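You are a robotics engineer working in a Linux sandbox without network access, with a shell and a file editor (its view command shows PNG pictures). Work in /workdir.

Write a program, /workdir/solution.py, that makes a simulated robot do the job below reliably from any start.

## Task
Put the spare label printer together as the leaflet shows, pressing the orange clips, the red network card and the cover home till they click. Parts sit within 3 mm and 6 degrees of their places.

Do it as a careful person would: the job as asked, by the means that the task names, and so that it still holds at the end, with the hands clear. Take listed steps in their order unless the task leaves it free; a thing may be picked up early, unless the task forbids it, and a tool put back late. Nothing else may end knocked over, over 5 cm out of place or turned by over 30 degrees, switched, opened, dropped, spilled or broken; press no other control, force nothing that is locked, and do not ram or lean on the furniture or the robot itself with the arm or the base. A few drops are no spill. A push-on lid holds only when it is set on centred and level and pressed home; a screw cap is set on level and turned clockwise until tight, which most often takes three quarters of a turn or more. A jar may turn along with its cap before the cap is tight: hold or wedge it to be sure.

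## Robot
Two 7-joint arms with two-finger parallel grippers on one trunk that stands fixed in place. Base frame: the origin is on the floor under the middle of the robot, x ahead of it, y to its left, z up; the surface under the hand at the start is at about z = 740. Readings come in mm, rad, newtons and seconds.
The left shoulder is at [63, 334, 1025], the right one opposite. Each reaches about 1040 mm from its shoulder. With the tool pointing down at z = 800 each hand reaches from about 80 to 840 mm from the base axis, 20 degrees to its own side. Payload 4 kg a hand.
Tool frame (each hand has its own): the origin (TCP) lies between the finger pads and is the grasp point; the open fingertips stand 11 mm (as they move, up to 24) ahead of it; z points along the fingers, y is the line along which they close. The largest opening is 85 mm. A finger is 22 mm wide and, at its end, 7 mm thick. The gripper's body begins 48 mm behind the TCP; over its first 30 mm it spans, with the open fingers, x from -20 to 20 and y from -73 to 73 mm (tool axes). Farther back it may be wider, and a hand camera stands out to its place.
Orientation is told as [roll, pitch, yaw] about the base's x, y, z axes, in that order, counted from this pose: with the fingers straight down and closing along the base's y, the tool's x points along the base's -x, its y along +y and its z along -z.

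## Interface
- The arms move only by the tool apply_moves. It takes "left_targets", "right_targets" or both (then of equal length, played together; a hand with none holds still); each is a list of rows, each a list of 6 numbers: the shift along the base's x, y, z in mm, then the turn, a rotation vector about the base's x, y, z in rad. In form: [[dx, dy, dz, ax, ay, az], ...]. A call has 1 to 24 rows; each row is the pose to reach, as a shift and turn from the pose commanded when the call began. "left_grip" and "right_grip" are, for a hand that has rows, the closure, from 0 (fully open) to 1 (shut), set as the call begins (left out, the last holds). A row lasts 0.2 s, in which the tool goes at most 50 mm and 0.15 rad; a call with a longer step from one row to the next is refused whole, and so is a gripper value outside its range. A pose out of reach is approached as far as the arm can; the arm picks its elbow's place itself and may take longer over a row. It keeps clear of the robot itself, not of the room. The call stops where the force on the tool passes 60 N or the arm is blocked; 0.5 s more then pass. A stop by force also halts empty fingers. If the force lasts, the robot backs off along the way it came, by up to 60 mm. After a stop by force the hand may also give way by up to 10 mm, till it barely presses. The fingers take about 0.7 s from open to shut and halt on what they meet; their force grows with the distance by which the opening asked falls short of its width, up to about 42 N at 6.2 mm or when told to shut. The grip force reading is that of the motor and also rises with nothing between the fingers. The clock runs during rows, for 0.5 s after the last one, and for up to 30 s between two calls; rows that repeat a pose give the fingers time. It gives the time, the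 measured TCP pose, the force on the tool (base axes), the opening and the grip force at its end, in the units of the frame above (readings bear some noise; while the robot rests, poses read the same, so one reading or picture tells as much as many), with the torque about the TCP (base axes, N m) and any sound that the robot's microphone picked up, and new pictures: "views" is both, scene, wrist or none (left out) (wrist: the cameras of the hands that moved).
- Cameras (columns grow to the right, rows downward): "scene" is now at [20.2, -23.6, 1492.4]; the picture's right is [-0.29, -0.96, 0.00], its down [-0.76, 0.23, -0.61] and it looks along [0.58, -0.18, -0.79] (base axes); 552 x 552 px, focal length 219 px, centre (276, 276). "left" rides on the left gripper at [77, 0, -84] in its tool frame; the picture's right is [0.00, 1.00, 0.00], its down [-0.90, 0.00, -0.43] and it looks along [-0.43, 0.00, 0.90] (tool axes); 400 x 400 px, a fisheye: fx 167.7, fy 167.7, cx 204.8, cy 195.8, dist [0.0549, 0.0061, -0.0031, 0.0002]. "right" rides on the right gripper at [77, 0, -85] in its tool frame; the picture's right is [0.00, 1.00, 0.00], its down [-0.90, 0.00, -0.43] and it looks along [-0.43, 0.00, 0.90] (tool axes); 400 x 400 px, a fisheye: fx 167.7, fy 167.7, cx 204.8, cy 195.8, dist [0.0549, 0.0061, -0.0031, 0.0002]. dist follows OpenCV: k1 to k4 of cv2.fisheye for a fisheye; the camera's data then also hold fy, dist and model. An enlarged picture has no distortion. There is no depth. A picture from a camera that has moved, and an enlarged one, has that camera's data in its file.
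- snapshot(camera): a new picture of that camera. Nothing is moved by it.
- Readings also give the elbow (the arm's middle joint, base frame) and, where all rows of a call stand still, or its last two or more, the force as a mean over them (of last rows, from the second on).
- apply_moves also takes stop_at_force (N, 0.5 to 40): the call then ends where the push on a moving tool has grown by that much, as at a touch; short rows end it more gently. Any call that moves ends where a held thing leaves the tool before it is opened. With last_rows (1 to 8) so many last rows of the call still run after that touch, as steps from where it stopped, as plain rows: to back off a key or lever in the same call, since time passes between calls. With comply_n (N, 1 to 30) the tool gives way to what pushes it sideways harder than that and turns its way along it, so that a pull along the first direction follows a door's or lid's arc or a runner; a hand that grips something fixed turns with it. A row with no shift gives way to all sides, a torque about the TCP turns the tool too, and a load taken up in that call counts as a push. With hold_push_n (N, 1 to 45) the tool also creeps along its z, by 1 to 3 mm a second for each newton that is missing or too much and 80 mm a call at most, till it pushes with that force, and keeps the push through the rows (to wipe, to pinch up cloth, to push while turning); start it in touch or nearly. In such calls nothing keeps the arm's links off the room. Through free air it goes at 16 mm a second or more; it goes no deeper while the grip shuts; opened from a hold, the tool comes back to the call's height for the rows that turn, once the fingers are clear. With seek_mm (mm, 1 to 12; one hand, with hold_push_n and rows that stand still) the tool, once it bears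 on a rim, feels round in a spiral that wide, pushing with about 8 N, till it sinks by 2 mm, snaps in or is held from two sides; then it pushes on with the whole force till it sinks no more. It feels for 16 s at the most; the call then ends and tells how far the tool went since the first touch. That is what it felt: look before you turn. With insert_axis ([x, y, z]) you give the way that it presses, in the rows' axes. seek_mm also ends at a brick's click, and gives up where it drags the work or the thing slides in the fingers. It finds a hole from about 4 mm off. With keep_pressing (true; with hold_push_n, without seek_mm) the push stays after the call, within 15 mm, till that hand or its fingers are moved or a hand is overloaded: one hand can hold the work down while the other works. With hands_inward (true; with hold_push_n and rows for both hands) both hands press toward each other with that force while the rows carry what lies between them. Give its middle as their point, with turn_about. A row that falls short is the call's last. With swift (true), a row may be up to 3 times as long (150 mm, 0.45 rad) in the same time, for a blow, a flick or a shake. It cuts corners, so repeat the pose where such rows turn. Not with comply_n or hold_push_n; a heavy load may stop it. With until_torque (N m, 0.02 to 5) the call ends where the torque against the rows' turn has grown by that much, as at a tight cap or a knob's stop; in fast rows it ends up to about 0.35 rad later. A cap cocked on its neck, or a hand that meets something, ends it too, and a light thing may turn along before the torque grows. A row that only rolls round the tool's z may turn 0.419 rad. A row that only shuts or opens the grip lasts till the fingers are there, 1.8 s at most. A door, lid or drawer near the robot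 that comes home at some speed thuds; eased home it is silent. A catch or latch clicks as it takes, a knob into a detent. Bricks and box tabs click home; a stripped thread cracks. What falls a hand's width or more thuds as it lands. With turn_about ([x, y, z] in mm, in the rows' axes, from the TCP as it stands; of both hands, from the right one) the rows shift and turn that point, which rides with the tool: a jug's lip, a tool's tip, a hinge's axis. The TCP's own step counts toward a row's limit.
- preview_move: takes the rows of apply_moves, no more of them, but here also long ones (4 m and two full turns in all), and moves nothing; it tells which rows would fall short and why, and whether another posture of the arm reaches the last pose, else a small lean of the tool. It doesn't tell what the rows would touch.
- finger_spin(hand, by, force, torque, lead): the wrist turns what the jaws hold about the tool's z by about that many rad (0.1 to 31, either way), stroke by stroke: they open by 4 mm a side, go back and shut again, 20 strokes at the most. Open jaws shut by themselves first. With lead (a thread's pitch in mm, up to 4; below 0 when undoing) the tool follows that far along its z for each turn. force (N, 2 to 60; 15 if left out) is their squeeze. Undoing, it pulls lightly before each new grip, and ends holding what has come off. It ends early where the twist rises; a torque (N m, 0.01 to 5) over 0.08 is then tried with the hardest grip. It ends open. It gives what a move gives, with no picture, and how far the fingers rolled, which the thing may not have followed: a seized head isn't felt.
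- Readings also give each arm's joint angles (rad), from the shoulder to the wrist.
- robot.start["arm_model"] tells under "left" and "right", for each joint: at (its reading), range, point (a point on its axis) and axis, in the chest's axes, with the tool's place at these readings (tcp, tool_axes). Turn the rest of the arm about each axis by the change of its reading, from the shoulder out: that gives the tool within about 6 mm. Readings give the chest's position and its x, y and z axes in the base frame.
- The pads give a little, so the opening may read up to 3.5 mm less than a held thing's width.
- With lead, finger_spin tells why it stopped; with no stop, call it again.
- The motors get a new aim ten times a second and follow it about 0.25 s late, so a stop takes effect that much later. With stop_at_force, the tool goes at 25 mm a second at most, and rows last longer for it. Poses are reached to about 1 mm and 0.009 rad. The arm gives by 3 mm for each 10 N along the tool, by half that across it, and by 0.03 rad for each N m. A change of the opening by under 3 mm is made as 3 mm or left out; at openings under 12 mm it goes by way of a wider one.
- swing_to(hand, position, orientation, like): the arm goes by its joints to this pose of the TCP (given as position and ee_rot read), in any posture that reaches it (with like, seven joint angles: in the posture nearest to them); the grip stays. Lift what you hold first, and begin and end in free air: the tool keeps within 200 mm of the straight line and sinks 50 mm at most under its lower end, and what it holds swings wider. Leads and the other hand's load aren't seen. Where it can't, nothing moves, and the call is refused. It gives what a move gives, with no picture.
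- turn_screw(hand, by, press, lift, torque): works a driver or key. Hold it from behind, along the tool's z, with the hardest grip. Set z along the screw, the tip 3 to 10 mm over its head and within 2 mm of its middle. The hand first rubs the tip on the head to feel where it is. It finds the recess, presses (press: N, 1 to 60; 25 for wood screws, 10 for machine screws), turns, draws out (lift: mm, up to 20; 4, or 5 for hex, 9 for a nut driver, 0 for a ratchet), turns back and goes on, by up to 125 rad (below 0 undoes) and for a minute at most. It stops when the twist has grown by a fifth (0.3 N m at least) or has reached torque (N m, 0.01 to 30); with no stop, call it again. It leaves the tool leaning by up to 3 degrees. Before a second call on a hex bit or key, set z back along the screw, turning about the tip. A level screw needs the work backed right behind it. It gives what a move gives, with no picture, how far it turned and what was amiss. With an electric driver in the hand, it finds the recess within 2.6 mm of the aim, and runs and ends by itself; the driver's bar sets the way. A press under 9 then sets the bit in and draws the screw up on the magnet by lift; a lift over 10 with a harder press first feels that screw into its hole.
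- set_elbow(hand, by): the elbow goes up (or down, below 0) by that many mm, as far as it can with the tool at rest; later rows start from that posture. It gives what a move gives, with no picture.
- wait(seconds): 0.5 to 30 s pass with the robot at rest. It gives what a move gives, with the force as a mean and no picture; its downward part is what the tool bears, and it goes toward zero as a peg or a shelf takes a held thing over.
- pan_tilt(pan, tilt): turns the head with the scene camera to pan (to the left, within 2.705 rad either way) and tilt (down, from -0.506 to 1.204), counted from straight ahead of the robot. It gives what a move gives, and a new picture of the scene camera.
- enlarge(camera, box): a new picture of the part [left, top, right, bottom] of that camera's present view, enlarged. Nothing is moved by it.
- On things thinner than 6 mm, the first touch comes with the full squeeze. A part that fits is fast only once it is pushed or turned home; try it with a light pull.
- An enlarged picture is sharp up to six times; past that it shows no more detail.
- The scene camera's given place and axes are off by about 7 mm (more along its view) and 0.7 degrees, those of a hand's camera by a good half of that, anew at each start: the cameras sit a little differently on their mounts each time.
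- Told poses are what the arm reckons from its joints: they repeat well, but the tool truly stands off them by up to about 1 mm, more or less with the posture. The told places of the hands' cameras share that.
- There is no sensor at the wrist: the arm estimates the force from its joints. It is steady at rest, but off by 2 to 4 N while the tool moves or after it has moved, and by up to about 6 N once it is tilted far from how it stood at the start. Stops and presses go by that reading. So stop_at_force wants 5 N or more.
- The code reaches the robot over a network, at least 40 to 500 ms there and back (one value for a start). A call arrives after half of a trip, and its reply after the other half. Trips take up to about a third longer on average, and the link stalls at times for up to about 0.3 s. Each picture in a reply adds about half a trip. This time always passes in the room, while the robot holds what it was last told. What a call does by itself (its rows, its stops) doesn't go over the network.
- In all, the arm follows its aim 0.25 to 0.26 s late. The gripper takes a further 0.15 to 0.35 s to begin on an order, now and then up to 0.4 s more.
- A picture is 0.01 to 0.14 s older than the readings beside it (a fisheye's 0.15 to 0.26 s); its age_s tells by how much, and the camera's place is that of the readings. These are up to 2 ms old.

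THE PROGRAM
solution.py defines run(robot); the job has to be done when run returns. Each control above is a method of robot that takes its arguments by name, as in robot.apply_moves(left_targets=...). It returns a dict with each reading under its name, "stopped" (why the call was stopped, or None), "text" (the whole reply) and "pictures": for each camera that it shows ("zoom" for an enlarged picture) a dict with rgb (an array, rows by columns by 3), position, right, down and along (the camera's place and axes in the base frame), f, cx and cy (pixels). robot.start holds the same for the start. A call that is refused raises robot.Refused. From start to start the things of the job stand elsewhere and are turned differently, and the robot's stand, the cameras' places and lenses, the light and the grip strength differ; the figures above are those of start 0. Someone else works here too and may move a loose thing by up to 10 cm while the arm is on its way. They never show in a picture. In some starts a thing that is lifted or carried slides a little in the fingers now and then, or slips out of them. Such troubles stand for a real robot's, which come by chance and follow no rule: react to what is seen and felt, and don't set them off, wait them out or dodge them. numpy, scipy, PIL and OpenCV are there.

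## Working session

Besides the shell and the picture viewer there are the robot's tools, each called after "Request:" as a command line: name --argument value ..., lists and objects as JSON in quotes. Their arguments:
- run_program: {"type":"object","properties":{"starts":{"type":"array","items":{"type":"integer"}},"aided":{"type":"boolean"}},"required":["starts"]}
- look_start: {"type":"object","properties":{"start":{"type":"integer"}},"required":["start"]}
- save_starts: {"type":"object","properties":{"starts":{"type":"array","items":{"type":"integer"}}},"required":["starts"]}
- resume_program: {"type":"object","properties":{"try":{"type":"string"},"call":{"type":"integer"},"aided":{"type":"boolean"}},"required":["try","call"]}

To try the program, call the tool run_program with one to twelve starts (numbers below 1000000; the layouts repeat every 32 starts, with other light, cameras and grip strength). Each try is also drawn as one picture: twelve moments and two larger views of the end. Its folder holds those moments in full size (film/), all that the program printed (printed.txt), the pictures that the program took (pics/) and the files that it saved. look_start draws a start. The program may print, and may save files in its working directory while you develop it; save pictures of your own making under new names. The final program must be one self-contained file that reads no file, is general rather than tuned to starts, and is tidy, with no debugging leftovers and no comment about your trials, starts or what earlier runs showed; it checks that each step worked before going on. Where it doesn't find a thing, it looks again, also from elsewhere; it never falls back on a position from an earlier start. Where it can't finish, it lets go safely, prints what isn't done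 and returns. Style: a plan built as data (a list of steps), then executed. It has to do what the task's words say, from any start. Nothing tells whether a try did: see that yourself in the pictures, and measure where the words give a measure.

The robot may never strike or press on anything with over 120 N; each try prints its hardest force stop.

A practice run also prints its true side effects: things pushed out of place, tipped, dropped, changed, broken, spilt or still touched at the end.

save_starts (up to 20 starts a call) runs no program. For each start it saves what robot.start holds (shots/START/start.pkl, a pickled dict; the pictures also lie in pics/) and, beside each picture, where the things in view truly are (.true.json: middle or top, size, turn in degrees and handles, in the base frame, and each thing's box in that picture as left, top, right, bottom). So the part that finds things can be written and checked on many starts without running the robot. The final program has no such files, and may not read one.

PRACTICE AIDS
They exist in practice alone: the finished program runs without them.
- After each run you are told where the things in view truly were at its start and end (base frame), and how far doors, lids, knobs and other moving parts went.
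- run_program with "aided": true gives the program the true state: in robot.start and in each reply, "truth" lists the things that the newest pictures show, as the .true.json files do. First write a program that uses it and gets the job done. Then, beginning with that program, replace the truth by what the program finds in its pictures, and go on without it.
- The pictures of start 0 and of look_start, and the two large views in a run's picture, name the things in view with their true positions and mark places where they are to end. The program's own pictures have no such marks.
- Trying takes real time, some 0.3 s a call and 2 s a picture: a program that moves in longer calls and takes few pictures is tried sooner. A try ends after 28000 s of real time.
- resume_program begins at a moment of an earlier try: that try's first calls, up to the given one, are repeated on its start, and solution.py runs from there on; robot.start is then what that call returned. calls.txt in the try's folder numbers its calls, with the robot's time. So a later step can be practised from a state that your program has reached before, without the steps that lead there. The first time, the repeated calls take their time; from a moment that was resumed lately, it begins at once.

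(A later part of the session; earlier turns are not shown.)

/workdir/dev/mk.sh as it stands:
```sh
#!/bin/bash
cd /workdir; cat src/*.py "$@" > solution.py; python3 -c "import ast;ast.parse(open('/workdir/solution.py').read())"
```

```bash
cd /workdir; cat src/d_arm.py dev/note.py dev/log2.sh; dev/mk.sh dev/note.py; ls runs | tail -8
```

```text
# ---------------------------------------------------------------------------
# One arm with its gripper and camera
# ---------------------------------------------------------------------------
FULL_OPENING = 85.0
ROW_MM, ROW_RAD = 45.0, 0.14
# How far (rad) an arm may swing out to its own side, where the furniture stands
MOST_OUTWARD = 1.05


class Trouble(Exception):
    """A step went wrong; the message says what was seen or felt."""


class Arm:
    def __init__(self, robot, side):
        self.robot, self.side = robot, side
        self.reading = robot.start
        self.sounds, self.moved = "", False
        self.mount = np.eye(4)
        self.wide_picture = robot.start["pictures"][side]
        self.bench, self.load = None, None
        self.camera_on_tool = inv(self.tool) @ View(self.wide_picture).told
        model = robot.start["arm_model"][side]
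        points = np.array(model["point"] + [model["tcp"]]) + robot.start["chest position"]
        self.shoulder = np.r_[points[0, :2], points[1, 2]]
        self.lengths = np.linalg.norm(np.diff(points[[1, 3, 5, 7]], axis=0), axis=1)
        self.limits = np.array(model["range"])
        self.signs, turned = np.zeros(7), np.eye(3)
        for joint, (axis, angle) in enumerate(zip(np.array(model["axis"]), model["at"])):
            self.signs[joint] = np.sign((turned.T @ axis)[1 if joint % 2 else 2])
            turned = rot(axis * angle) @ turned
        self.tool_at_zero = turned.T @ self.tool[:3, :3]

    # -- readings ----------------------------------------------------------
    @property
    def tool(self):
        turn = Rotation.from_euler("xyz", self.reading[self.side + "_ee_rot"]).as_matrix()
        return pose(self.reading[self.side + "_position"], turn @ HAND_DOWN)

    @property
    def opening(self):
        return self.reading[self.side + "_opening"]

    def call(self, control, **arguments):
        self.reading, self.moved = getattr(self.robot, control)(**arguments), control != "wait"
        self.sounds += str(self.reading.get("heard", ""))
        if "left the tool" in (self.reading["stopped"] or "") and self.load:
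            raise Trouble(f"the {self.load.thing.kind.name} slipped out of the fingers")
        return self.reading["stopped"]

    # -- reach ---------------------------------------------------------------
    def posture(self, tools):
        """Joint angles, elbow up, for an array of tool poses; NaN where the wrist is too far."""
        upper, fore, hand = self.lengths
        wrist = tools[:, :3, 3] - hand * tools[:, :3, 2] - self.shoulder
        span = np.linalg.norm(wrist, axis=1)
        with np.errstate(invalid="ignore"):
            elbow = np.arccos((span ** 2 - upper ** 2 - fore ** 2) / (2 * upper * fore))
        swing = np.arctan2(wrist[:, 1], wrist[:, 0])
        lean = np.arccos(wrist[:, 2] / span) - np.arctan2(fore * np.sin(elbow), upper + fore * np.cos(elbow))
        forearm = Rotation.from_euler("ZY", np.c_[swing, np.nan_to_num(lean + elbow)]).as_matrix()
        rest = forearm.transpose(0, 2, 1) @ tools[:, :3, :3] @ self.tool_at_zero.T
        return self.signs * np.c_[swing, lean, 0 * swing, elbow, np.arctan2(rest[:, 1, 2], rest[:, 0, 2]),
                                  np.arccos(np.clip(rest[:, 2, 2], -1, 1)), np.arctan2(rest[:, 2, 1], -rest[:, 2, 0])]

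    def ease(self, tools):
        """How far (rad) the joints stay inside their comfortable range; negative out of reach."""
        joints = self.posture(np.reshape(tools, (-1, 4, 4)))
        room = np.minimum(joints - self.limits[:, 0], self.limits[:, 1] - joints) - [1, 0.2, 0, 0.15, 1.2, 0.1, 0.25]
        room[:, 0] = np.minimum(room[:, 0], joints[:, 0] + MOST_OUTWARD)
        room[:, 5] = np.minimum(room[:, 5], np.abs(joints[:, 5]) - 0.15)
        return np.nan_to_num(room.min(1), nan=-1.0)

    def polar(self, tool):
        """A pose as bearing, radius and height about the shoulder, the hand's lean, and its spin."""
        offset = tool[:3, 3] - self.shoulder
        bearing = heading(offset)
        local = rot_z(-bearing) @ tool[:3, :3]
        axis = np.cross(-UP, local[:, 2])
        lean = unit(axis) * np.arctan2(np.linalg.norm(axis), -local[2, 2])
        spin = heading(rot(-lean) @ local[:, 0])
        joint = np.degrees(self.posture(tool[None])[0, 6] * self.signs[6])
        if abs(spin + joint) > 180:
            spin -= 360 * np.sign(spin + joint)
        return np.r_[bearing, np.hypot(*offset[:2]), tool[2, 3], lean[:2], spin]

    def from_polar(self, numbers):
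        bearing, radius, height, lean_x, lean_y, spin = numbers
        turn = rot_z(bearing) @ rot([lean_x, lean_y, 0]) @ rot_z(spin + 180) @ HAND_DOWN
        return pose(rot_z(bearing) @ [radius, 0, height] + self.shoulder * [1, 1, 0], turn)

    def arc(self, start, end):
        """Poses from start to end round the shoulder, the wrist turning the way that its stops allow."""
        a, b = self.polar(start), self.polar(end)
        length = np.abs(b - a) @ [0.2, 0.02, 0.02, 7, 7, 0.13]
        return [self.from_polar(a + (b - a) * share) for share in np.linspace(0, 1, int(length) + 3)[1:]]

    # -- moves -----------------------------------------------------------------
    def follow(self, path, step=ROW_MM, turn=ROW_RAD, rest=1, **options):
        """Move the tool through the poses; gives the reason if it was stopped."""
        poses = [self.tool]
        for target in path:
            start = poses[-1]
            distance, angle = gap(start, target)
            count = max(1, int(np.ceil(max(distance / step, np.radians(angle) / turn))))
            poses += [between(start, target, (i + 1) / count) for i in range(count)]
        poses += [poses[-1]] * rest
        for first in range(0, len(poses) - 1, 24):
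            origin = poses[first]
            rows = [np.r_[p[:3, 3] - origin[:3, 3], rotvec(p[:3, :3] @ origin[:3, :3].T)].tolist()
                    for p in poses[first + 1:first + 25]]
            stopped = self.call("apply_moves", **{self.side + "_targets": rows}, **options)
            if stopped:
                return stopped
        return None

    def swing(self, tool):
        angles = Rotation.from_matrix(tool[:3, :3] @ HAND_DOWN).as_euler("xyz")
        return self.call("swing_to", hand=self.side, position=tool[:3, 3].tolist(), orientation=angles.tolist(),
                         like=self.posture(tool[None])[0].tolist())

    def raise_elbow(self):
        if abs(self.reading[self.side + "_joint angles"][2]) > 0.3:
            self.call("set_elbow", hand=self.side, by=300)

    def set_fingers(self, opening):
        closure = float(np.clip(1 - opening / FULL_OPENING, 0, 1))
        return self.call("apply_moves", **{self.side + "_targets": [[0.0] * 6], self.side + "_grip": closure})

    def press(self, force, **options):
        """Push straight down with this force."""
        return self.call("apply_moves", **{self.side + "_targets": [[0.0] * 6] * 12},
                         hold_push_n=force, insert_axis=[0, 0, -1], **options)

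    # -- camera ----------------------------------------------------------------
    def enlarge(self, frame_box):
        """An enlarged picture, taken at rest; the camera's place is reckoned from the tool's."""
        if self.moved:
            self.call("wait", seconds=0.5)
        reply = self.robot.enlarge(camera=self.side, box=list(map(float, frame_box)))
        self.sounds += str(reply.get("heard", ""))
        view = View(reply["pictures"]["zoom"], self.mount)
        view.told[:3, 3] = carry(self.tool, self.camera_on_tool[:3, 3])
        view.tool, view.bench = self.tool, self.bench
        view.screens = [(hand_shape(round(self.opening), False), self.tool)]
        return view

    def pixels_of(self, points, tool=None):
        """Where points fall in the camera's wide picture, with the tool here or at the given pose."""
        camera = (self.tool if tool is None else tool) @ self.camera_on_tool @ self.mount
        return View(self.wide_picture).pixels(carry(inv(camera), points))

    def close_up(self, points, margin=6):
        """An enlarged picture that holds the points."""
        pixels = self.pixels_of(points)
        low = np.clip(pixels.min(0) - margin, 35, 310)
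        high = np.clip(pixels.max(0) + margin, low + 30, 350)
        return self.enlarge([*low, *high])




import pickle as _pickle, time as _time, builtins as _builtins
_cases, _metas, _truths = [0], [], []
def note(what, thing, score, frame, axes=None):
    if thing is None: return print('     ', what)
    ref = thing.frame if axes is None or what.startswith('load') else axes
    R = (ref if axes is None else axes)[:3, :3]
    d = R.T @ (carry(frame, thing.shape.middle) - carry(ref, thing.shape.middle))
    if thing.kind.name == 'roll' or what in ('down',): d = carry(frame, thing.shape.middle) - carry(ref, thing.shape.middle)
    a = np.degrees(R.T @ rotvec(frame[:3, :3] @ ref[:3, :3].T))
    print(f"  {_cases[0]:3d} {what} {thing.kind.name} {score:.2f} d {np.round(d, 1).tolist()} a {np.round(a, 1).tolist()}")


_enlarge0 = Arm.enlarge
def _enlarge(self, frame_box):
    view = _enlarge0(self, frame_box)
    view.serial = len(_metas)
    _metas.append(dict(serial=view.serial, told=view.told, f=view.focal, centre=view.centre, tool=view.tool, opening=self.opening, side=self.side, truth=_truths[-1]))
    return view
Arm.enlarge = _enlarge


def _recorded(name):
    plain = getattr(Bench, name)
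    def method(self, *args):
        state = lambda: [(t.kind.name, t.frame.copy(), t.seated and t.seated.label) for t in self.things]
        index = lambda t: self.things.index(t)
        pack = lambda a: ('thing', index(a)) if isinstance(a, Thing) else ('views', [v.serial for v in a]) if isinstance(a, list) else ('plain', a)
        load = self.arm.load and (index(self.arm.load.thing), self.arm.load.place, self.arm.load.width)
        _cases[0] += 1
        first = len(_metas)
        case = dict(n=_cases[0], fn=name, args=[pack(a) for a in args], before=state(), load=load, mount=self.arm.mount, round=[v.serial for v in self.round_views], error=None)
        try:
            return plain(self, *args)
        except Trouble as e:
            case['error'] = str(e)
            raise
        finally:
            case.update(after=state(), views=_metas[first:], bench=self.arm.bench, mount_after=self.arm.mount)
            if name == 'survey':
                case.update(clutter=self.clutter.astype(np.float32), area=self.area)
                print(f'  {_cases[0]:3d} survey:', [(t.kind.name, np.round(t.middle).astype(int).tolist(), np.round(t.frame[2, :3], 2).tolist()) for t in self.things if t.kind.name in args[:1] and not t.seated], len(self.things), len(self.clutter))
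            with open('cases.pkl', 'ab') as f: _pickle.dump(case, f)
    setattr(Bench, name, method)
for _name in ('survey', 'sight', 'sight_base', 'sight_load', 'inspect'): _recorded(_name)


class _Spy:
    def __init__(self, robot): self._robot = robot; self.real = 0.0
    def __getattr__(self, name):
        value = getattr(self._robot, name)
        if name in ('start', 'Refused') or not callable(value): return value
        def call(**k):
            t0 = _time.time(); reply = value(**k); self.real += _time.time() - t0
            if name == 'enlarge': _truths.append(reply.get('truth'))
            elif reply.get('heard') or (reply.get('stopped') and 'stop_at_force' not in k): print('      !', name, reply.get('t'), reply.get('heard'), reply.get('stopped'))
            return reply
        return call


_run0 = run
def run(robot):
    lines, show, spy = [], _builtins.print, _Spy(robot)
    t0 = _time.time()
    with open('log.txt', 'w') as log:
        def tee(*a):
            text = ' '.join(map(str, a))
            log.write(text + '\n'); log.flush()
            if not text.startswith('  ') and ' direct ' not in text and ' via ' not in text and 'on purpose' not in text: lines.append(text[:130])
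            if len(lines) > MAX_TROUBLES: lines.append('(cut)'); raise SystemExit
        _builtins.print = tee
        try:
            _run0(spy)
        except SystemExit:
            pass
        finally:
            _builtins.print = show
            print('\n'.join(lines[-8:]), f'[{_time.time() - t0:.0f} s real, {spy.real:.0f} in calls]')
MAX_TROUBLES = 4
#!/bin/bash
# the course of a run, without the single looks
cut -c1-${2:-170} /workdir/runs/$1/log.txt | awk '
/ round base | base base | calibrate /{ next }
/ load /{ if ($7>0.45) next }
/ sight /{ if ($4>0.5) next }
/ check /{ if ($5>0.5) next }
/ audit /{ if ($5>0.45) next }
/  find /{ if (t && $4>0.12) f=f" "$3":"$4; next }
/ survey:/{ t=1; sub(/survey:/,"survey" f); f="" }
/on purpose| down |apply_moves.*snap None/{ next }
{ sub(/ 0.00 d /," d "); gsub(/ +/," "); gsub(/, /,","); gsub(/-0\.0,/,"0,"); gsub(/0\.0,/,"0,"); print }'
027_start37
027_start38
027_start40
027_start41
028_start37
028_start38
028_start39
028_start41
```

Request:
run_program --starts '[8,9,15,32,33,34]' --aided true

```text
start 8: the program ran to its end; ended at 1327 s after 722 calls; force stops 0; side effects: none; picture: runs/029_start8/film.png
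truly, at the start (base frame, mm): spare printer base middle [659.0, -316.0, 767.0], turned -3.0 degrees; platen roller middle [552.0, -95.0, 757.0], turned -4.0 degrees; print head middle [685.0, -14.0, 757.0], turned -99.0 degrees; peel bar middle [462.0, -139.0, 754.0], turned 124.0 degrees; narrow label roll middle [727.0, -109.0, 777.0], turned -4.0 degrees; roll guide middle [294.0, -36.0, 767.0], turned 174.0 degrees; roll guide middle [494.0, 43.0, 767.0], turned -163.0 degrees; battery pack middle [462.0, -315.0, 768.0], turned -12.0 degrees; bearing clip middle [522.0, -436.0, 748.0], turned 144.0 degrees; bearing clip middle [534.0, -343.0, 748.0], turned 173.0 degrees; network card middle [713.0, 111.0, 746.0], turned 26.0 degrees; spare printer cover middle [532.0, -697.0, 771.0], turned 113.0 degrees; thumb nut middle [515.0, 178.0, 748.0], turned 90.0 degrees; thumb nut middle [573.0, 178.0, 748.0], turned 90.0 degrees; thumb nut middle [515.0, 238.0, 748.0], turned 90.0 degrees
truly, at the end (base frame, mm): spare printer base middle [659.0, -316.0, 767.0], turned -3.0 degrees; platen roller middle [654.0, -369.0, 772.0], turned 87.0 degrees; print head middle [658.0, -353.0, 791.0], turned -3.0 degrees; peel bar middle [655.0, -408.0, 766.0], turned -2.0 degrees; narrow label roll middle [661.0, -266.0, 792.0], turned -93.0 degrees; roll guide middle [698.0, -267.0, 779.0], turned -3.0 degrees; roll guide middle [625.0, -264.0, 779.0], turned 177.0 degrees; battery pack middle [724.0, -269.0, 780.0], turned -3.0 degrees; bearing clip middle [702.0, -372.0, 789.0], turned -3.0 degrees; bearing clip middle [610.0, -367.0, 789.0], turned 177.0 degrees; network card middle [600.0, -263.0, 778.0], turned -3.0 degrees; spare printer cover middle [660.0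, -303.0, 816.0], turned 177.0 degrees; thumb nut middle [515.0, 238.0, 748.0], turned 90.0 degrees; guide rail middle [640.0, 355.0, 756.0], turned 0.0 degrees; thumb nut middle [573.0, 238.0, 748.0], turned 90.0 degrees; guide rail middle [640.0, 303.0, 756.0], turned 0.0 degrees
The printer is put together. [628 s real, 385 in calls]

start 9: the program ran to its end; ended at 1395 s after 785 calls; force stops 0; side effects: none; picture: runs/029_start9/film.png
truly, at the start (base frame, mm): spare printer base middle [579.0, -298.0, 767.0], turned -91.0 degrees; platen roller middle [559.0, -100.0, 757.0], turned 6.0 degrees; print head middle [447.0, -94.0, 751.0], turned 175.0 degrees; peel bar middle [471.0, -14.0, 754.0], turned -34.0 degrees; narrow label roll middle [734.0, -83.0, 777.0], turned 6.0 degrees; roll guide middle [377.0, 115.0, 767.0], turned 72.0 degrees; roll guide middle [889.0, -24.0, 767.0], turned 15.0 degrees; battery pack middle [330.0, -396.0, 768.0], turned 153.0 degrees; bearing clip middle [462.0, -574.0, 748.0], turned -132.0 degrees; bearing clip middle [402.0, -361.0, 748.0], turned 113.0 degrees; network card middle [773.0, 123.0, 746.0], turned -55.0 degrees; spare printer cover middle [619.0, -585.0, 771.0], turned -127.0 degrees; thumb nut middle [515.0, 178.0, 748.0], turned 90.0 degrees; thumb nut middle [573.0, 178.0, 748.0], turned 90.0 degrees; thumb nut middle [515.0, 238.0, 748.0], turned 90.0 degrees; parts board middle [660.0, -92.0, 746.0], turned -84.0 degrees
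truly, at the end (base frame, mm): spare printer base middle [580.0, -298.0, 767.0], turned -91.0 degrees; platen roller middle [526.0, -294.0, 772.0], turned -1.0 degrees; print head middle [542.0, -296.0, 791.0], turned -91.0 degrees; peel bar middle [488.0, -296.0, 766.0], turned 89.0 degrees; narrow label roll middle [630.0, -299.0, 792.0], turned 179.0 degrees; roll guide middle [631.0, -262.0, 779.0], turned 89.0 degrees; roll guide middle [629.0, -335.0, 779.0], turned -91.0 degrees; battery pack middle [629.0, -360.0, 780.0], turned -91.0 degrees; bearing clip middle [525.0, -343.0, 789.0], turned -92.0 degrees; bearing clip middle [527.0, -251.0, 789.0], turned 89.0 degrees; network card middle [631.0, -237.0, 778.0], turned 89.0 degrees; spare printer cover middle [592.0, -298.0, 816.0], turned 89.0 degrees; thumb nut middle [515.0, 238.0, 748.0], turned 90.0 degrees; guide rail middle [640.0, 355.0, 756.0], turned 0.0 degrees; thumb nut middle [573.0, 238.0, 748.0], turned 90.0 degrees; guide rail middle [640.0, 303.0, 756.0], turned 0.0 degrees
The printer is put together. [619 s real, 407 in calls]

start 15: the program ran to its end; ended at 1623 s after 918 calls; force stops 0; side effects: none; picture: runs/029_start15/film.png
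truly, at the start (base frame, mm): spare printer base middle [668.0, -303.0, 767.0], turned -99.0 degrees; platen roller middle [609.0, -82.0, 757.0], turned -2.0 degrees; print head middle [892.0, -24.0, 751.0], turned -5.0 degrees; peel bar middle [440.0, 96.0, 754.0], turned 136.0 degrees; narrow label roll middle [785.0, -89.0, 777.0], turned -2.0 degrees; roll guide middle [811.0, 44.0, 767.0], turned -63.0 degrees; roll guide middle [519.0, -20.0, 767.0], turned -145.0 degrees; battery pack middle [587.0, -515.0, 768.0], turned 163.0 degrees; bearing clip middle [559.0, -647.0, 748.0], turned -41.0 degrees; bearing clip middle [479.0, -511.0, 748.0], turned -10.0 degrees; network card middle [735.0, 134.0, 746.0], turned 133.0 degrees; spare printer cover middle [736.0, -550.0, 771.0], turned -170.0 degrees; thumb nut middle [615.0, 178.0, 748.0], turned 90.0 degrees; thumb nut middle [673.0, 178.0, 748.0], turned 90.0 degrees; thumb nut middle [615.0, 238.0, 748.0], turned 90.0 degrees; thumb nut middle [673.0, 238.0, 748.0], turned 90.0 degrees
truly, at the end (base frame, mm): spare printer base middle [669.0, -303.0, 767.0], turned -99.0 degrees; platen roller middle [616.0, -293.0, 772.0], turned -9.0 degrees; print head middle [633.0, -297.0, 791.0], turned -99.0 degrees; peel bar middle [578.0, -288.0, 766.0], turned -99.0 degrees; narrow label roll middle [718.0, -311.0, 792.0], turned 171.0 degrees; roll guide middle [713.0, -347.0, 779.0], turned -99.0 degrees; roll guide middle [725.0, -275.0, 779.0], turned 80.0 degrees; battery pack middle [708.0, -372.0, 780.0], turned -99.0 degrees; bearing clip middle [608.0, -340.0, 789.0], turned -100.0 degrees; bearing clip middle [623.0, -249.0, 789.0], turned 80.0 degrees; network card middle [728.0, -251.0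, 778.0], turned -99.0 degrees; spare printer cover middle [681.0, -305.0, 816.0], turned 80.0 degrees; thumb nut middle [615.0, 238.0, 748.0], turned 90.0 degrees; glue remover spray middle [0.0, -650.0, 1012.0], turned 160.0 degrees; thumb nut middle [615.0, 178.0, 748.0], turned 90.0 degrees; thumb nut middle [673.0, 238.0, 748.0], turned 90.0 degrees
left clip: the clip is not where it was
The printer is put together. [727 s real, 472 in calls]

start 32: the program ran to its end; ended at 1964 s after 1116 calls; force stops 0; side effects: none; picture: runs/029_start32/film.png
truly, at the start (base frame, mm): spare printer base middle [616.0, -302.0, 767.0], turned -89.0 degrees; platen roller middle [529.0, -85.0, 757.0], turned -5.0 degrees; print head middle [811.0, 18.0, 751.0], turned 132.0 degrees; peel bar middle [398.0, -81.0, 754.0], turned 47.0 degrees; narrow label roll middle [703.0, -102.0, 777.0], turned -5.0 degrees; roll guide middle [661.0, 36.0, 767.0], turned -111.0 degrees; roll guide middle [686.0, 171.0, 767.0], turned -169.0 degrees; battery pack middle [392.0, -430.0, 768.0], turned 36.0 degrees; bearing clip middle [391.0, -301.0, 748.0], turned -101.0 degrees; bearing clip middle [667.0, -425.0, 748.0], turned -133.0 degrees; network card middle [537.0, 105.0, 746.0], turned 92.0 degrees; spare printer cover middle [687.0, -580.0, 771.0], turned 175.0 degrees; thumb nut middle [515.0, 178.0, 748.0], turned 90.0 degrees; thumb nut middle [573.0, 178.0, 748.0], turned 90.0 degrees; thumb nut middle [515.0, 238.0, 748.0], turned 90.0 degrees; thumb nut middle [573.0, 238.0, 748.0], turned 90.0 degrees
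truly, at the end (base frame, mm): spare printer base middle [616.0, -302.0, 767.0], turned -89.0 degrees; platen roller middle [561.0, -300.0, 772.0], turned 1.0 degrees; print head middle [579.0, -302.0, 791.0], turned -89.0 degrees; peel bar middle [524.0, -304.0, 766.0], turned -89.0 degrees; narrow label roll middle [666.0, -300.0, 792.0], turned 1.0 degrees; roll guide middle [665.0, -264.0, 779.0], turned 91.0 degrees; roll guide middle [667.0, -337.0, 779.0], turned -89.0 degrees; battery pack middle [668.0, -362.0, 780.0], turned -89.0 degrees; bearing clip middle [561.0, -257.0, 789.0], turned -89.0 degrees; network card middle [665.0, -239.0, 778.0], turned 91.0 degrees; spare printer cover middle [628.0, -301.0, 816.0], turned 91.0 degrees; thumb nut middle [515.0, 238.0, 748.0], turned 90.0 degrees; guide rail middle [640.0, 355.0, 756.0], turned 0.0 degrees; thumb nut middle [573.0, 238.0, 748.0], turned 90.0 degrees; guide rail middle [640.0, 303.0, 756.0], turned 0.0 degrees; thumb nut middle [515.0, 178.0, 748.0], turned 90.0 degrees
left guide: the guide slipped out of the fingers
network card: the card slipped out of the fingers
The printer is put together. [893 s real, 592 in calls]

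start 33: the program ran to its end; ended at 1836 s after 975 calls; force stops 0; side effects: none; picture: runs/029_start33/film.png
truly, at the start (base frame, mm): spare printer base middle [654.0, -311.0, 767.0], turned -104.0 degrees; platen roller middle [566.0, -99.0, 757.0], turned 5.0 degrees; print head middle [392.0, -341.0, 751.0], turned -39.0 degrees; peel bar middle [468.0, 26.0, 754.0], turned -89.0 degrees; narrow label roll middle [741.0, -85.0, 777.0], turned 6.0 degrees; roll guide middle [647.0, 88.0, 767.0], turned -128.0 degrees; roll guide middle [409.0, -61.0, 767.0], turned -138.0 degrees; battery pack middle [489.0, -542.0, 768.0], turned -132.0 degrees; bearing clip middle [497.0, -332.0, 748.0], turned -178.0 degrees; bearing clip middle [614.0, -455.0, 748.0], turned 16.0 degrees; network card middle [457.0, 118.0, 746.0], turned -134.0 degrees; spare printer cover middle [704.0, -659.0, 771.0], turned 96.0 degrees; thumb nut middle [515.0, 178.0, 748.0], turned 90.0 degrees; thumb nut middle [573.0, 178.0, 748.0], turned 90.0 degrees; parts board middle [666.0, -92.0, 746.0], turned -84.0 degrees; thumb nut middle [515.0, 238.0, 748.0], turned 90.0 degrees
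truly, at the end (base frame, mm): spare printer base middle [655.0, -311.0, 767.0], turned -104.0 degrees; platen roller middle [603.0, -296.0, 772.0], turned -14.0 degrees; print head middle [619.0, -302.0, 791.0], turned -104.0 degrees; peel bar middle [565.0, -289.0, 766.0], turned 76.0 degrees; narrow label roll middle [703.0, -323.0, 792.0], turned 166.0 degrees; roll guide middle [695.0, -359.0, 779.0], turned -104.0 degrees; roll guide middle [713.0, -287.0, 779.0], turned 76.0 degrees; battery pack middle [689.0, -382.0, 780.0], turned 76.0 degrees; bearing clip middle [591.0, -342.0, 789.0], turned 76.0 degrees; bearing clip middle [613.0, -253.0, 789.0], turned 77.0 degrees; network card middle [718.0, -262.0, 778.0], turned -103.0 degrees; spare printer cover middle [667.0, -314.0, 816.0], turned -104.0 degrees; thumb nut middle [515.0, 238.0, 748.0], turned 90.0 degrees; guide rail middle [640.0, 355.0, 756.0], turned 0.0 degrees; thumb nut middle [573.0, 238.0, 748.0], turned 90.0 degrees; guide rail middle [640.0, 303.0, 756.0], turned 0.0 degrees
left clip: the clip is not where it was
cover: there is no free way for the hand
The printer is put together. [791 s real, 529 in calls]

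start 34: the program ran to its end; ended at 1589 s after 903 calls; force stops 0; side effects: none; picture: runs/029_start34/film.png
truly, at the start (base frame, mm): spare printer base middle [602.0, -287.0, 767.0], turned -91.0 degrees; platen roller middle [516.0, -99.0, 757.0], turned 1.0 degrees; print head middle [414.0, -326.0, 751.0], turned 7.0 degrees; peel bar middle [430.0, -48.0, 754.0], turned 29.0 degrees; narrow label roll middle [692.0, -99.0, 777.0], turned 1.0 degrees; roll guide middle [376.0, 52.0, 767.0], turned -48.0 degrees; roll guide middle [819.0, -11.0, 767.0], turned -174.0 degrees; battery pack middle [757.0, -445.0, 768.0], turned 106.0 degrees; bearing clip middle [749.0, -286.0, 748.0], turned 157.0 degrees; bearing clip middle [576.0, -412.0, 748.0], turned 72.0 degrees; network card middle [726.0, 59.0, 746.0], turned 106.0 degrees; spare printer cover middle [613.0, -648.0, 771.0], turned -146.0 degrees; thumb nut middle [515.0, 178.0, 748.0], turned 90.0 degrees; thumb nut middle [515.0, 238.0, 748.0], turned 90.0 degrees; thumb nut middle [573.0, 178.0, 748.0], turned 90.0 degrees; thumb nut middle [573.0, 238.0, 748.0], turned 90.0 degrees
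truly, at the end (base frame, mm): spare printer base middle [601.0, -289.0, 767.0], turned -90.0 degrees; platen roller middle [547.0, -286.0, 772.0], turned 0.0 degrees; print head middle [563.0, -290.0, 791.0], turned -90.0 degrees; peel bar middle [509.0, -289.0, 766.0], turned -90.0 degrees; narrow label roll middle [651.0, -290.0, 792.0], turned 0.0 degrees; roll guide middle [651.0, -253.0, 779.0], turned 90.0 degrees; roll guide middle [651.0, -326.0, 779.0], turned -90.0 degrees; battery pack middle [651.0, -351.0, 780.0], turned 90.0 degrees; bearing clip middle [547.0, -243.0, 789.0], turned -90.0 degrees; network card middle [651.0, -227.0, 778.0], turned 90.0 degrees; spare printer cover middle [613.0, -289.0, 816.0], turned 90.0 degrees; thumb nut middle [515.0, 238.0, 748.0], turned 90.0 degrees; guide rail middle [640.0, 355.0, 756.0], turned 0.0 degrees; thumb nut middle [573.0, 238.0, 748.0], turned 90.0 degrees; guide rail middle [640.0, 303.0, 756.0], turned 0.0 degrees; thumb nut middle [515.0, 178.0, 748.0], turned 90.0 degrees
cover: the cover is not where it was
The printer is put together. [742 s real, 480 in calls]
```

```bash
cd /workdir; dev/log2.sh 029_start33 200 | tail -40; cat src/c2_kinds.py; cat src/b_shapes.py
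```

```text
platen roller direct right 4.0 16.0 (34,26)
 8 in roller d [-0.2,0.4,-0.1] a [0.1,-0.3,0.2]
left clip direct right 2.3 20.0 (38,30)
 11 sight clip 0.27 d [0,0,-0.0] a [0,0,-0.0]
left clip: the clip is not where it was
 12 examine clip 0.55 d [0.2,-0.2,-0.0] a [0,0,1.6]
 12 examine clip 0.51 d [0.2,-0.1,-2.1] a [0.1,-0.3,0.7]
 12 survey 0:0.55 0:0.50 [('clip',[614,-454,748],[0,0,1.0]),('clip',[493,-421,746],[0.01,0,1.0])] 14 23525
left clip direct right 2.3 20.0 (38,30)
 19 in clip d [0.1,-0.1,0.6] a [0,-0.1,0.1]
 19 pressed snap clip d [0.3,-0.4,-0.6] a [-0.2,-0.2,0.1]
right clip direct right 2.5 20.0 (38,30)
 27 in clip d [0.5,0.2,2.3] a [0,-0.1,-0.3]
 27 pressed snap clip d [0.3,-0.4,-4.1] a [-0.7,-0.1,-0.4]
print head direct right 3.1 16.0 (34,26)
 35 in head d [-0.1,-0.1,0.4] a [0.3,0,-0.4]
peel bar direct right 2.0 10.0 (28,20)
 38 sight bar 0.50 d [-0.2,-0.1,-0.0] a [0,0,-0.1]
 43 in bar d [-0.3,0.1,-1.7] a [0,-0.2,-0.3]
label roll direct right 2.1 52.0 (70,62)
 51 in roll d [0,-0.2,-0.3] a [-0.3,-0.1,-0.3]
left guide direct right 5.9 60.0 (78,65)
 59 in guide d [0.2,-0.7,0.5] a [-0.1,-0.2,-0.1]
right guide direct right 6.7 60.0 (78,65)
 67 in guide d [0.4,0.2,0.7] a [0.1,-0.2,0.1]
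network card via right 17.8 52.0 (70,62)
network card via right 8.4 36.0 (54,46)
network card direct right 2.1 36.0 (54,46)
 83 in card d [0.3,-0.3,4.3] a [-0.2,0.1,0.3]
 83 pressed snap card d [0.2,0.1,-0.9] a [0,0.2,0.4]
battery direct right 1.8 50.0 (68,60)
 91 in battery d [-0.1,-0.1,0.7] a [-0.1,0.4,-0.1]
cover direct right 4.1 54.0 (72,64)
cover: there is no free way for the hand
 96 examine cover 0.52 d [-0.1,0,-1.3] a [0,0.2,0.0]
 96 survey 0:0.45 [('cover',[471,-580,770],[0,0,1.0])] 14 24109
cover direct right 2.1 16.0 (34,26)
 103 in cover d [0.1,-0.6,1.3] a [0.1,-0.3,0.1]
 103 pressed snap cover d [-0.7,-0.4,0.1] a [0.5,0.1,0.1]
The printer is put together.
# ---------------------------------------------------------------------------
# What is known of each kind of thing
# ---------------------------------------------------------------------------
BENCH = 740.0
X, Y, Z = np.eye(3)
HALF_TURN = [np.eye(3), rot_z(180)]
NO_TURN = [np.eye(3)]

# marks: the colours that give it away; rests: which of its axes may point up, the usual one first;
# turns: the turns that leave it the same; grips: (closing axis, spans of the block that the pads may take);
# leans: slants at which it may be let go, to tip over into a rest
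Kind = namedtuple("Kind", "name shape marks rests turns grips leans", defaults=([],))
KINDS = {kind.name: kind for kind in (
    Kind("leaflet", LEAFLET, ("pale",), [Z], NO_TURN, []),
    Kind("base", BASE, ("dark", "slate", "pale"), [Z], NO_TURN, []),
    Kind("board", BOARD, ("wood",), [Z], NO_TURN, []),
    Kind("cover", COVER, ("teal",), [Z], HALF_TURN, [(axis, (half(54), half(16), (46, 62))) for axis in (1, 0)]),
    Kind("roll", ROLL, ("pale",), [Z, X], [rot_x(spin) @ flip for spin in range(0, 360, 15) for flip in HALF_TURN],
         [(0, (half(52), half(40), half(44))), (1, (half(52), half(58), half(8))),
          (2, (half(52), half(8), half(58)))]),
    Kind("guide", GUIDE, ("blue",), [Z, X, (-0.973, 0, -0.231), Y, -Y], NO_TURN,
         [(1, ((-8, -2), half(60), (0, 42))), (1, (half(16), half(60), (0, 12))),
          (0, ((-8, -2), half(50), (16, 54))), (2, ((-8, -2), half(36), (0, 54)))]),
    Kind("card", CARD, ("red",), [X, Z, -Z, Y], HALF_TURN,
         [(axis, (half(12), half(36), (0, 52))) for axis in (1, 0, 2)]),
    Kind("head", HEAD, ("green", "pale", "slate"), [Z, -Z, (0, 0.577, -0.817), (0, -0.79, -0.613)], NO_TURN,
         [(axis, (half(44), half(16, 5), (6, 21.4))) for axis in (1, 0)] + [(0, (half(60), (-25, 9), (0, 6)))],
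         [(0, -0.707, 0.707), (0, -0.866, 0.5)]),
    Kind("clip", CLIP, ("orange",), [Z, -Z, X, Y], HALF_TURN,
         [(axis, (half(20), half(29), (0, 17))) for axis in (0, 1, 2)]),
    Kind("roller", ROLLER, ("dark", "slate"), [Z], NO_TURN, [(1, (half(70), half(16), half(8)))]),
    Kind("battery", BATTERY, ("dark", "slate", "yellow"), [Z, X, Y, -Z], HALF_TURN,
         [(axis, (half(18), half(50), (0, 55.5))) for axis in (1, 0, 2)]),
    Kind("bar", BAR, ("dark", "slate", "pale"), [Z, Y, X], HALF_TURN,
         [(axis, (half(88), half(10), (0, 28))) for axis in (1, 2)]))}


class Thing:
    """A thing on the bench; seated is the step that put it into the printer."""

    def __init__(self, kind, frame):
        self.kind, self.shape, self.frame = kind, kind.shape, frame
        self.seated, self.left_poses = None, []

    @property
    def middle(self):
        return carry(self.frame, self.shape.middle)


def misfit(kind, a, b):
    """The distance (mm) and angle (degrees) between two poses of a part, its symmetry aside."""
    distance = np.linalg.norm(carry(a, kind.shape.middle) - carry(b, kind.shape.middle))
    if kind.name in ("roller", "roll"):
        along = a[:3, 0] @ b[:3, 0]
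        return distance, np.degrees(np.arccos(min(abs(along) if kind.name == "roll" else along, 1)))
    return distance, min(gap(a @ pose(rotation=turn), b)[1] for turn in kind.turns)


def cloud_of(things):
    """Points all over the things."""
    return np.vstack([np.zeros((0, 3))]
                     + [carry(t.frame, np.vstack([t.shape.skin, t.shape.edge_points])) for t in things])


def lowest(shape, frame):
    return (shape.corners @ frame[2, :3]).min() + frame[2, 3]


def upright(up):
    """The smallest turn that brings a direction to point up."""
    axis = np.cross(up, UP)
    angle = np.arctan2(np.linalg.norm(axis), up[2])
    return rot(angle * (unit(axis) if np.linalg.norm(axis) > 1e-6 else X))


def resting(shape, turn, place, level):
    """The pose with this turn that has the shape's middle over a place and its lowest point at a level."""
    origin = np.r_[place[:2], 0] - turn @ shape.middle
    origin[2] = level - (shape.corners @ turn[2]).min()
    return pose(origin, turn)


# ---------------------------------------------------------------------------
# The things of the job. Printer axes: x to its right, y to its rear, z up.
# Each part is drawn the way it sits in the printer.
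# ---------------------------------------------------------------------------
PRINT = 0.05
FLOOR = 12.0


def mirrored(span, side):
    return tuple(sorted((side * span[0], side * span[1])))


def walls(colour, x, y, z, thickness=3.0):
    inner = (x[0] + thickness, x[1] - thickness)
    return [box(colour, (x[0], inner[0]), y, z), box(colour, (inner[1], x[1]), y, z),
            box(colour, inner, (y[0], y[0] + thickness), z), box(colour, inner, (y[1] - thickness, y[1]), z)]


def base_prisms():
    prisms = [box("grey", half(100), half(140), (0, 3.6)),
              box("grey", half(168), half(208), (3.6, FLOOR)),
              box("grey", half(152), (96, 104), (FLOOR, 43)),
              box("grey", half(160), (96, 99.7), (43, 50.4)),
              box("grey", half(72), (-104, -97.8), (FLOOR, 23.2)),
              rod("green", 2, (65.1, -92.2), 7.3, (42, 44.5), 20),
              rod("yellow", 0, (-37.6, 31.5), 7, (-65.6, -60.5)),
              box("dark", (-76, -65.6), (-42.7, -30.2), (FLOOR, 37)),
              *walls("dark", half(19.2, -62), half(43.2, 50), (FLOOR, 29.2)),
              *walls("dark", half(25.3, 62), half(57.3, 50), (FLOOR, 35.2))]
    for side in (-1, 1):
        fork = half(13.9, 46 * side)
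        prisms += [box("grey", mirrored((76, 84), side), (-79.3, 104), (FLOOR, 43)),
                   box("grey", mirrored((76, 80), side), (-75.5, 96), (43, 50.4)),
                   box("grey", mirrored((44.8, 84), side), (-104, -79.3), (FLOOR, 42)),
                   box("grey", mirrored((36, 44.8), side), (-104, -97.6), (FLOOR, 29.2)),
                   box("grey", mirrored((36, 44.8), side), (-86.3, -79.3), (FLOOR, 29.2)),
                   box("dark", fork, (-65, -57.55), (FLOOR, 44.3)),
                   box("dark", fork, (-57.55, -50.7), (FLOOR, 28.5)),
                   box("dark", fork, (-50.7, -43.2), (FLOOR, 44.3)),
                   rod("dark", 2, (33 * side, -20), 5.8, (FLOOR, 40), 12),
                   rod("steel", 2, (33 * side, -20), 2.45, (40, 54), 8),
                   rod("dark", 0, (50 + 22 * side, 25.8), 4.8, half(49.6), 12),
                   *walls("dark", half(23.2, 36.5 * side), half(67.3, 50), (FLOOR, 20.2))]
    return prisms


BASE = Shape(base_prisms(), 3.0, 6.0)
BOARD = Shape([box("wood", half(160), half(250), (0, 7))]
              + [box("wood", half(50), half(4.5, y), (7, 12)) for y in (-110, -90)]
              + [box("wood", half(60), half(6, y), (7, 12)) for y in (57, 93)], 5.0, 8.0)
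LEAFLET = Shape([Prism("sheet", [(-96.5, 0), (53, 265), (96.5, 0)], 0, -210, 210)], 8.0, 14.0)
ROLLER = Shape([rod("dark", 0, (0, 0), 7.9, half(71.2)), rod("grey", 0, (0, 0), 8.7, (-65.2, -60.1)),
                rod("steel", 0, (0, 0), 2.95, (-60.1, -35.6), 10), rod("steel", 0, (0, 0), 2.95, (35.6, 59.5), 10)],
               1.5, 2.5)
CLIP = Shape([Prism("orange", [(-14.6, 6.8), (14.6, 6.8), (14.6, 15.7), (14.25, 16.55), (13.4, 16.9), (-13.4, 16.9),
                               (-14.25, 16.55), (-14.6, 15.7)], 0, *half(19.9), rounded=True),
              *walls("skirt", half(20.2), half(29.2), (0, 6.8), 2.45)], 1.0, 2.5)
HEAD = Shape([box("steel", half(82), (9.4, 25), (0, 5.8)), box("steel", half(60), (-25, 9.4), (0, 5.8)),
              box("green", half(43.8), half(15.8, 5), (5.8, 21.4)),
              box("pine", half(56), (-22, -10.1), (5.8, 5.8 + PRINT))]
             + [rod("bore", 2, (x, 17.05), 3.1, (-PRINT, 5.8 + PRINT), 12) for x in (-33.1, 33.1)], 1.5, 3.0)
BAR = Shape([box("dark", half(0.5), half(0.5), (0, 0.6)), box("dark", half(87.8), half(9.9), (0.6, 22.4)),
             Prism("steel", [(-4.95, 22.4), (4.95, 22.4), (4.95, 26.5), (3.3, 28), (-3.3, 28), (-4.95, 26.5)], 0,
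                   *half(86))], 1.5, 3.0)
ROLL = Shape([rod("paper", 0, (0, 0), 29, half(52), 32), rod("bore", 0, (0, 0), 13.4, half(52 + 2 * PRINT))], 2.0, 4.0)
GUIDE = Shape([box("blue", (-8, 8), half(60), (0, 12)),
               Prism("blue", [(-30, 12), (30, 12), (30, 42), (18, 54), (-18, 54), (-30, 42)], 0, -8, -2)], 1.5, 3.0)
CARD = Shape([box("red", half(12), half(36), (0, 51.7)), box("yellow", half(12 + 2 * PRINT), half(28), (0.8, 8.8))],
             1.2, 2.5)
BATTERY = Shape([box(colour, half(18), half(50), z) for colour, z in
                 (("dark", (0, 39.8)), ("yellow", (39.8, 50)), ("dark", (50, 55.2)))], 1.5, 3.0)
COVER = Shape([box("teal", half(167.4), half(182.4), (0, 45.5)), box("teal", half(54.2), half(15.4), (45.5, 62.2))]
              + [box("pane", half(99.8), half(44.8, y), (45.5, 45.5 + PRINT)) for y in (-50, 50)], 3.0, 7.0)


def fingertip(opening):
    """How far the fingertips stand ahead of the TCP."""
    return 11 + 0.94 * (np.sqrt(57.15 ** 2 - (opening / 2 - 4.9) ** 2) - 43.04)


def link(a, b, width, depth):
    a, b = np.array(a, float), np.array(b, float)
    along = unit(b - a) * width / 2
    side = along[::-1] * [1, -1]
    return Prism("hand", [a - along + side, b + along + side, b + along - side, a - along - side], 0, *half(depth))


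HAND_BODY = [Prism("hand", [(-20, -47), (20, -47), (43, -80), (38, -97), (-38, -97), (-43, -80)], 0, -19, 19),
             rod("hand", 2, (0, 0), 39, (-150, -95), 10), rod("hand", 2, (0, 0), 47, (-340, -150), 10),
             box("hand", (-55, -30), half(34), (-126, -84)), box("hand", (40, 84), half(92), (-180, -126))]
HAND_CAMERA = box("hand", (40, 101), half(28), (-126, -81))


@functools.lru_cache(maxsize=None)
def hand_shape(opening, with_camera=True):
    inner, tip = opening / 2, fingertip(opening)
    prisms = HAND_BODY + [HAND_CAMERA] * with_camera
    for side in (-1, 1):
        flip = np.array([side, 1])
        back = [(inner + 7.5, tip - 6), (inner + 11, tip - 6), (inner + 13.7, tip - 13),
                (inner + 13.7, tip - 40), (inner + 7.5, tip - 40)]
        knuckle = [(inner + 1, tip - 37.5), (inner + 14, tip - 37.5), (inner + 33, tip - 45),
                   (inner + 33, tip - 56), (inner + 1, tip - 52)]
        prisms += [box("hand", half(22), mirrored((inner, inner + 7.5), side), (tip - 37.5, tip)),
                   Prism("hand", back * flip, 0, *half(15)), Prism("hand", knuckle * flip, 0, *half(28)),
                   link(flip * (inner + 26, tip - 52), flip * (63, -70 - opening / 4), 14, 15),
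                   link(flip * (inner + 7.5, tip - 46), flip * (13, -85), 13, 38)]
    return Shape(prisms, 4.0, 7.0)
```

View /workdir/runs/029_start33/film.png

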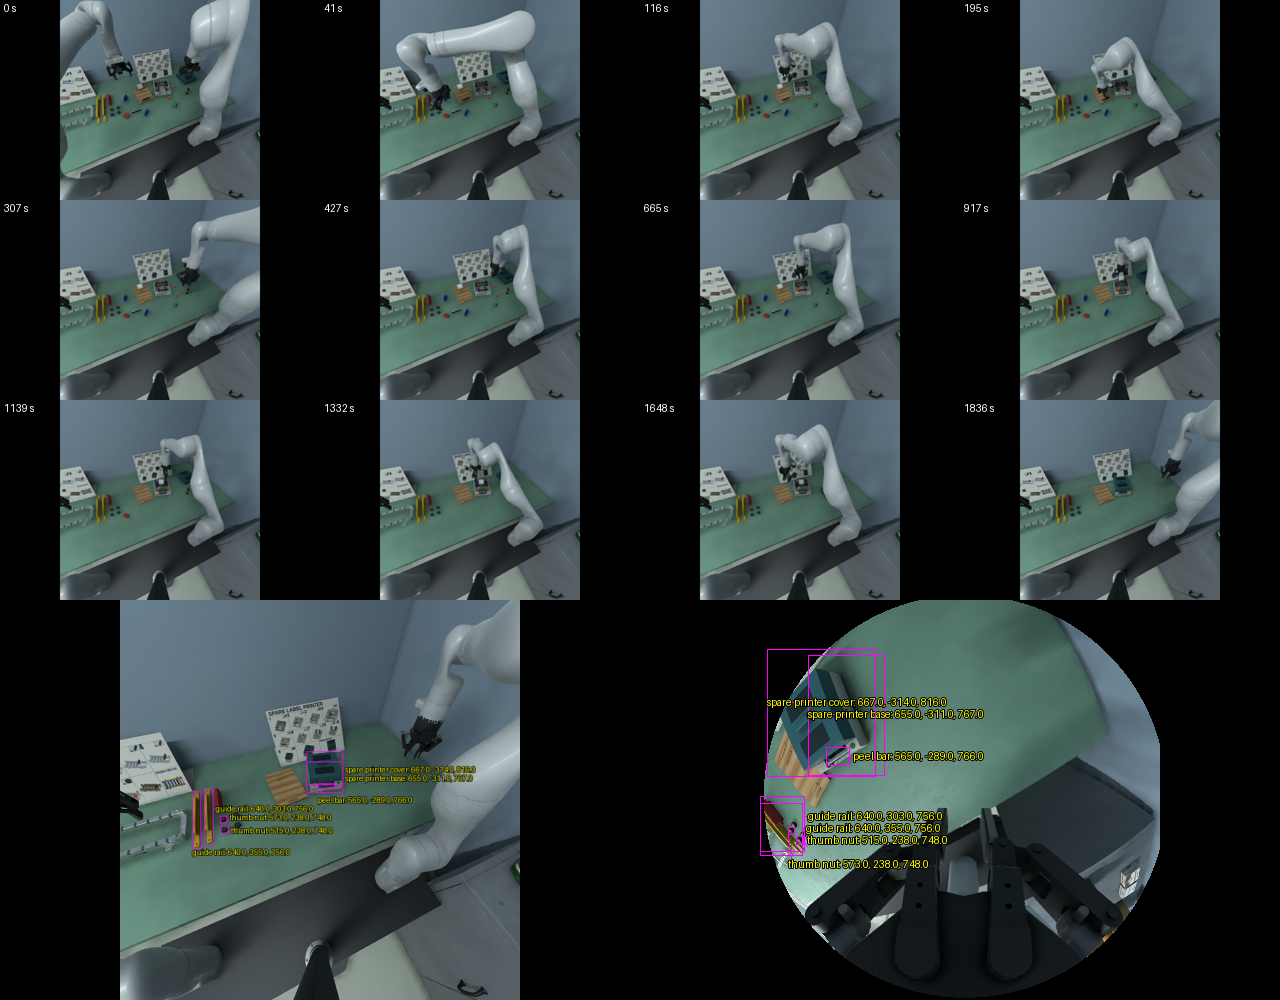

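```bash
cd /workdir; dev/log2.sh 028_start37 180 | head -60
```

```text
 1 examine clip 0.46 d [-0.4,-0.3,0.0] a [0,0,1.6]
 1 examine bar 0.48 d [0,0.1,-0.0] a [0,0,-0.0]
 1 survey [] 14 29768
platen roller direct right 4.1 16.0 (34,26)
 DROP platen roller 22 mm short
 5 examine roller 0.62 d [-0.2,0.1,0.1] a [0,-0.1,0.2]
 5 survey 0:0.18 0:0.14 1:0.18 1:0.14 2:0.49 [('roller',[577,-344,794],[-0.01,0,1.0])] 14 28712
platen roller direct right 2.7 16.0 (34,26)
 12 in roller d [-0.2,0.2,0.0] a [-0.1,0.2,-0.3]
left clip direct right 2.3 20.0 (38,30)
 DROP left clip 49 mm short
 17 examine clip 0.49 d [0.2,-0.4,-1.5] a [180,3.3,-0.0]
 17 examine clip 0.40 d [-0.3,-0.3,-0.0] a [0,0,1.8]
 17 examine clip 0.49 d [0.2,-0.4,-1.5] a [180,3.3,-0.0]
 17 examine clip 0.40 d [-0.3,-0.3,-0.0] a [0,0,1.8]
 17 examine clip 0.49 d [1.3,1.8,-3.2] a [-164.2,-4.9,-19.2]
 17 examine clip 0.49 d [1.3,1.8,-3.2] a [-164.2,-4.9,-19.1]
 17 examine clip 0.40 d [-0.1,-0.3,0.4] a [3.5,-1.2,1.4]
 17 survey 0:0.43 0:0.41 1:0.43 1:0.41 2:0.40 3:0.40 3:0.37 [('clip',[559,-345,760],[0,0,-1.0]),('clip',[418,-614,748],[0,0,1.0])] 14 22852
left clip direct right 2.3 20.0 (38,30)
 24 in clip d [0.5,-0.4,0.6] a [0.3,0.2,-0.1]
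 24 pressed snap clip d [0.4,-0.6,-1.1] a [0,0.1,-0.2]
right clip: the clip can't be taken where it lies
 26 examine clip 0.50 d [0,-0.6,-2.4] a [180,3.4,-0.0]
 26 survey 0:0.42 [('clip',[559,-345,759],[0,0,-1.0])] 14 22826
right clip: the clip can't be taken where it lies
 27 examine clip 0.47 d [0,-0.6,-2.0] a [180,3.5,-0.0]
 27 survey 0:0.43 [('clip',[559,-345,760],[0,0,-1.0])] 14 29100
right clip: the clip can't be taken where it lies
 28 examine clip 0.47 d [0.1,-0.5,-1.5] a [180,3.8,-0.0]
 28 survey 0:0.44 [('clip',[559,-345,760],[0,0,-1.0])] 14 26162
right clip: the clip can't be taken where it lies
 29 examine clip 0.49 d [0,-0.4,-1.7] a [180,3.1,-0.0]
 29 survey 0:0.41 [('clip',[559,-345,760],[0,0,-1.0])] 14 23254
right clip: the clip can't be taken where it lies
 30 examine clip 0.50 d [0.2,-0.4,-2.7] a [180,3.5,-0.0]
 30 survey 0:0.43 [('clip',[559,-345,759],[0,0,-1.0])] 14 29625
right clip: the clip can't be taken where it lies
 31 examine clip 0.48 d [0.1,-0.6,-2.0] a [180,3.4,-0.0]
 31 survey 0:0.43 [('clip',[559,-345,760],[0,0,-1.0])] 14 26435
right clip: the clip can't be taken where it lies
 32 examine clip 0.47 d [0.1,-0.4,-1.7] a [180,3.2,-0.0]
 32 survey 0:0.41 [('clip',[559,-345,759],[0,0,-1.0])] 14 24073
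right clip: the clip can't be taken where it lies
 33 examine clip 0.49 d [0.3,-0.5,-2.7] a [180,3.4,-0.0]
 33 examine bar 0.43 d [0.2,0.2,-0.0] a [0,0,0.0]
 33 survey 0:0.45 0:0.36 0:0.17 [('clip',[559,-345,759],[0,0,-1.0])] 14 29376
right clip: the clip can't be taken where it lies
 34 examine clip 0.45 d [0,-0.1,-1.2] a [180,3.6,-0.0]
 34 survey 0:0.43 [('clip',[559,-345,760],[0,0,-1.0])] 14 25474
right clip: the clip can't be taken where it lies
Not done: right clip,print head,peel bar,label roll,left guide,right guide,network card,battery,cover
```

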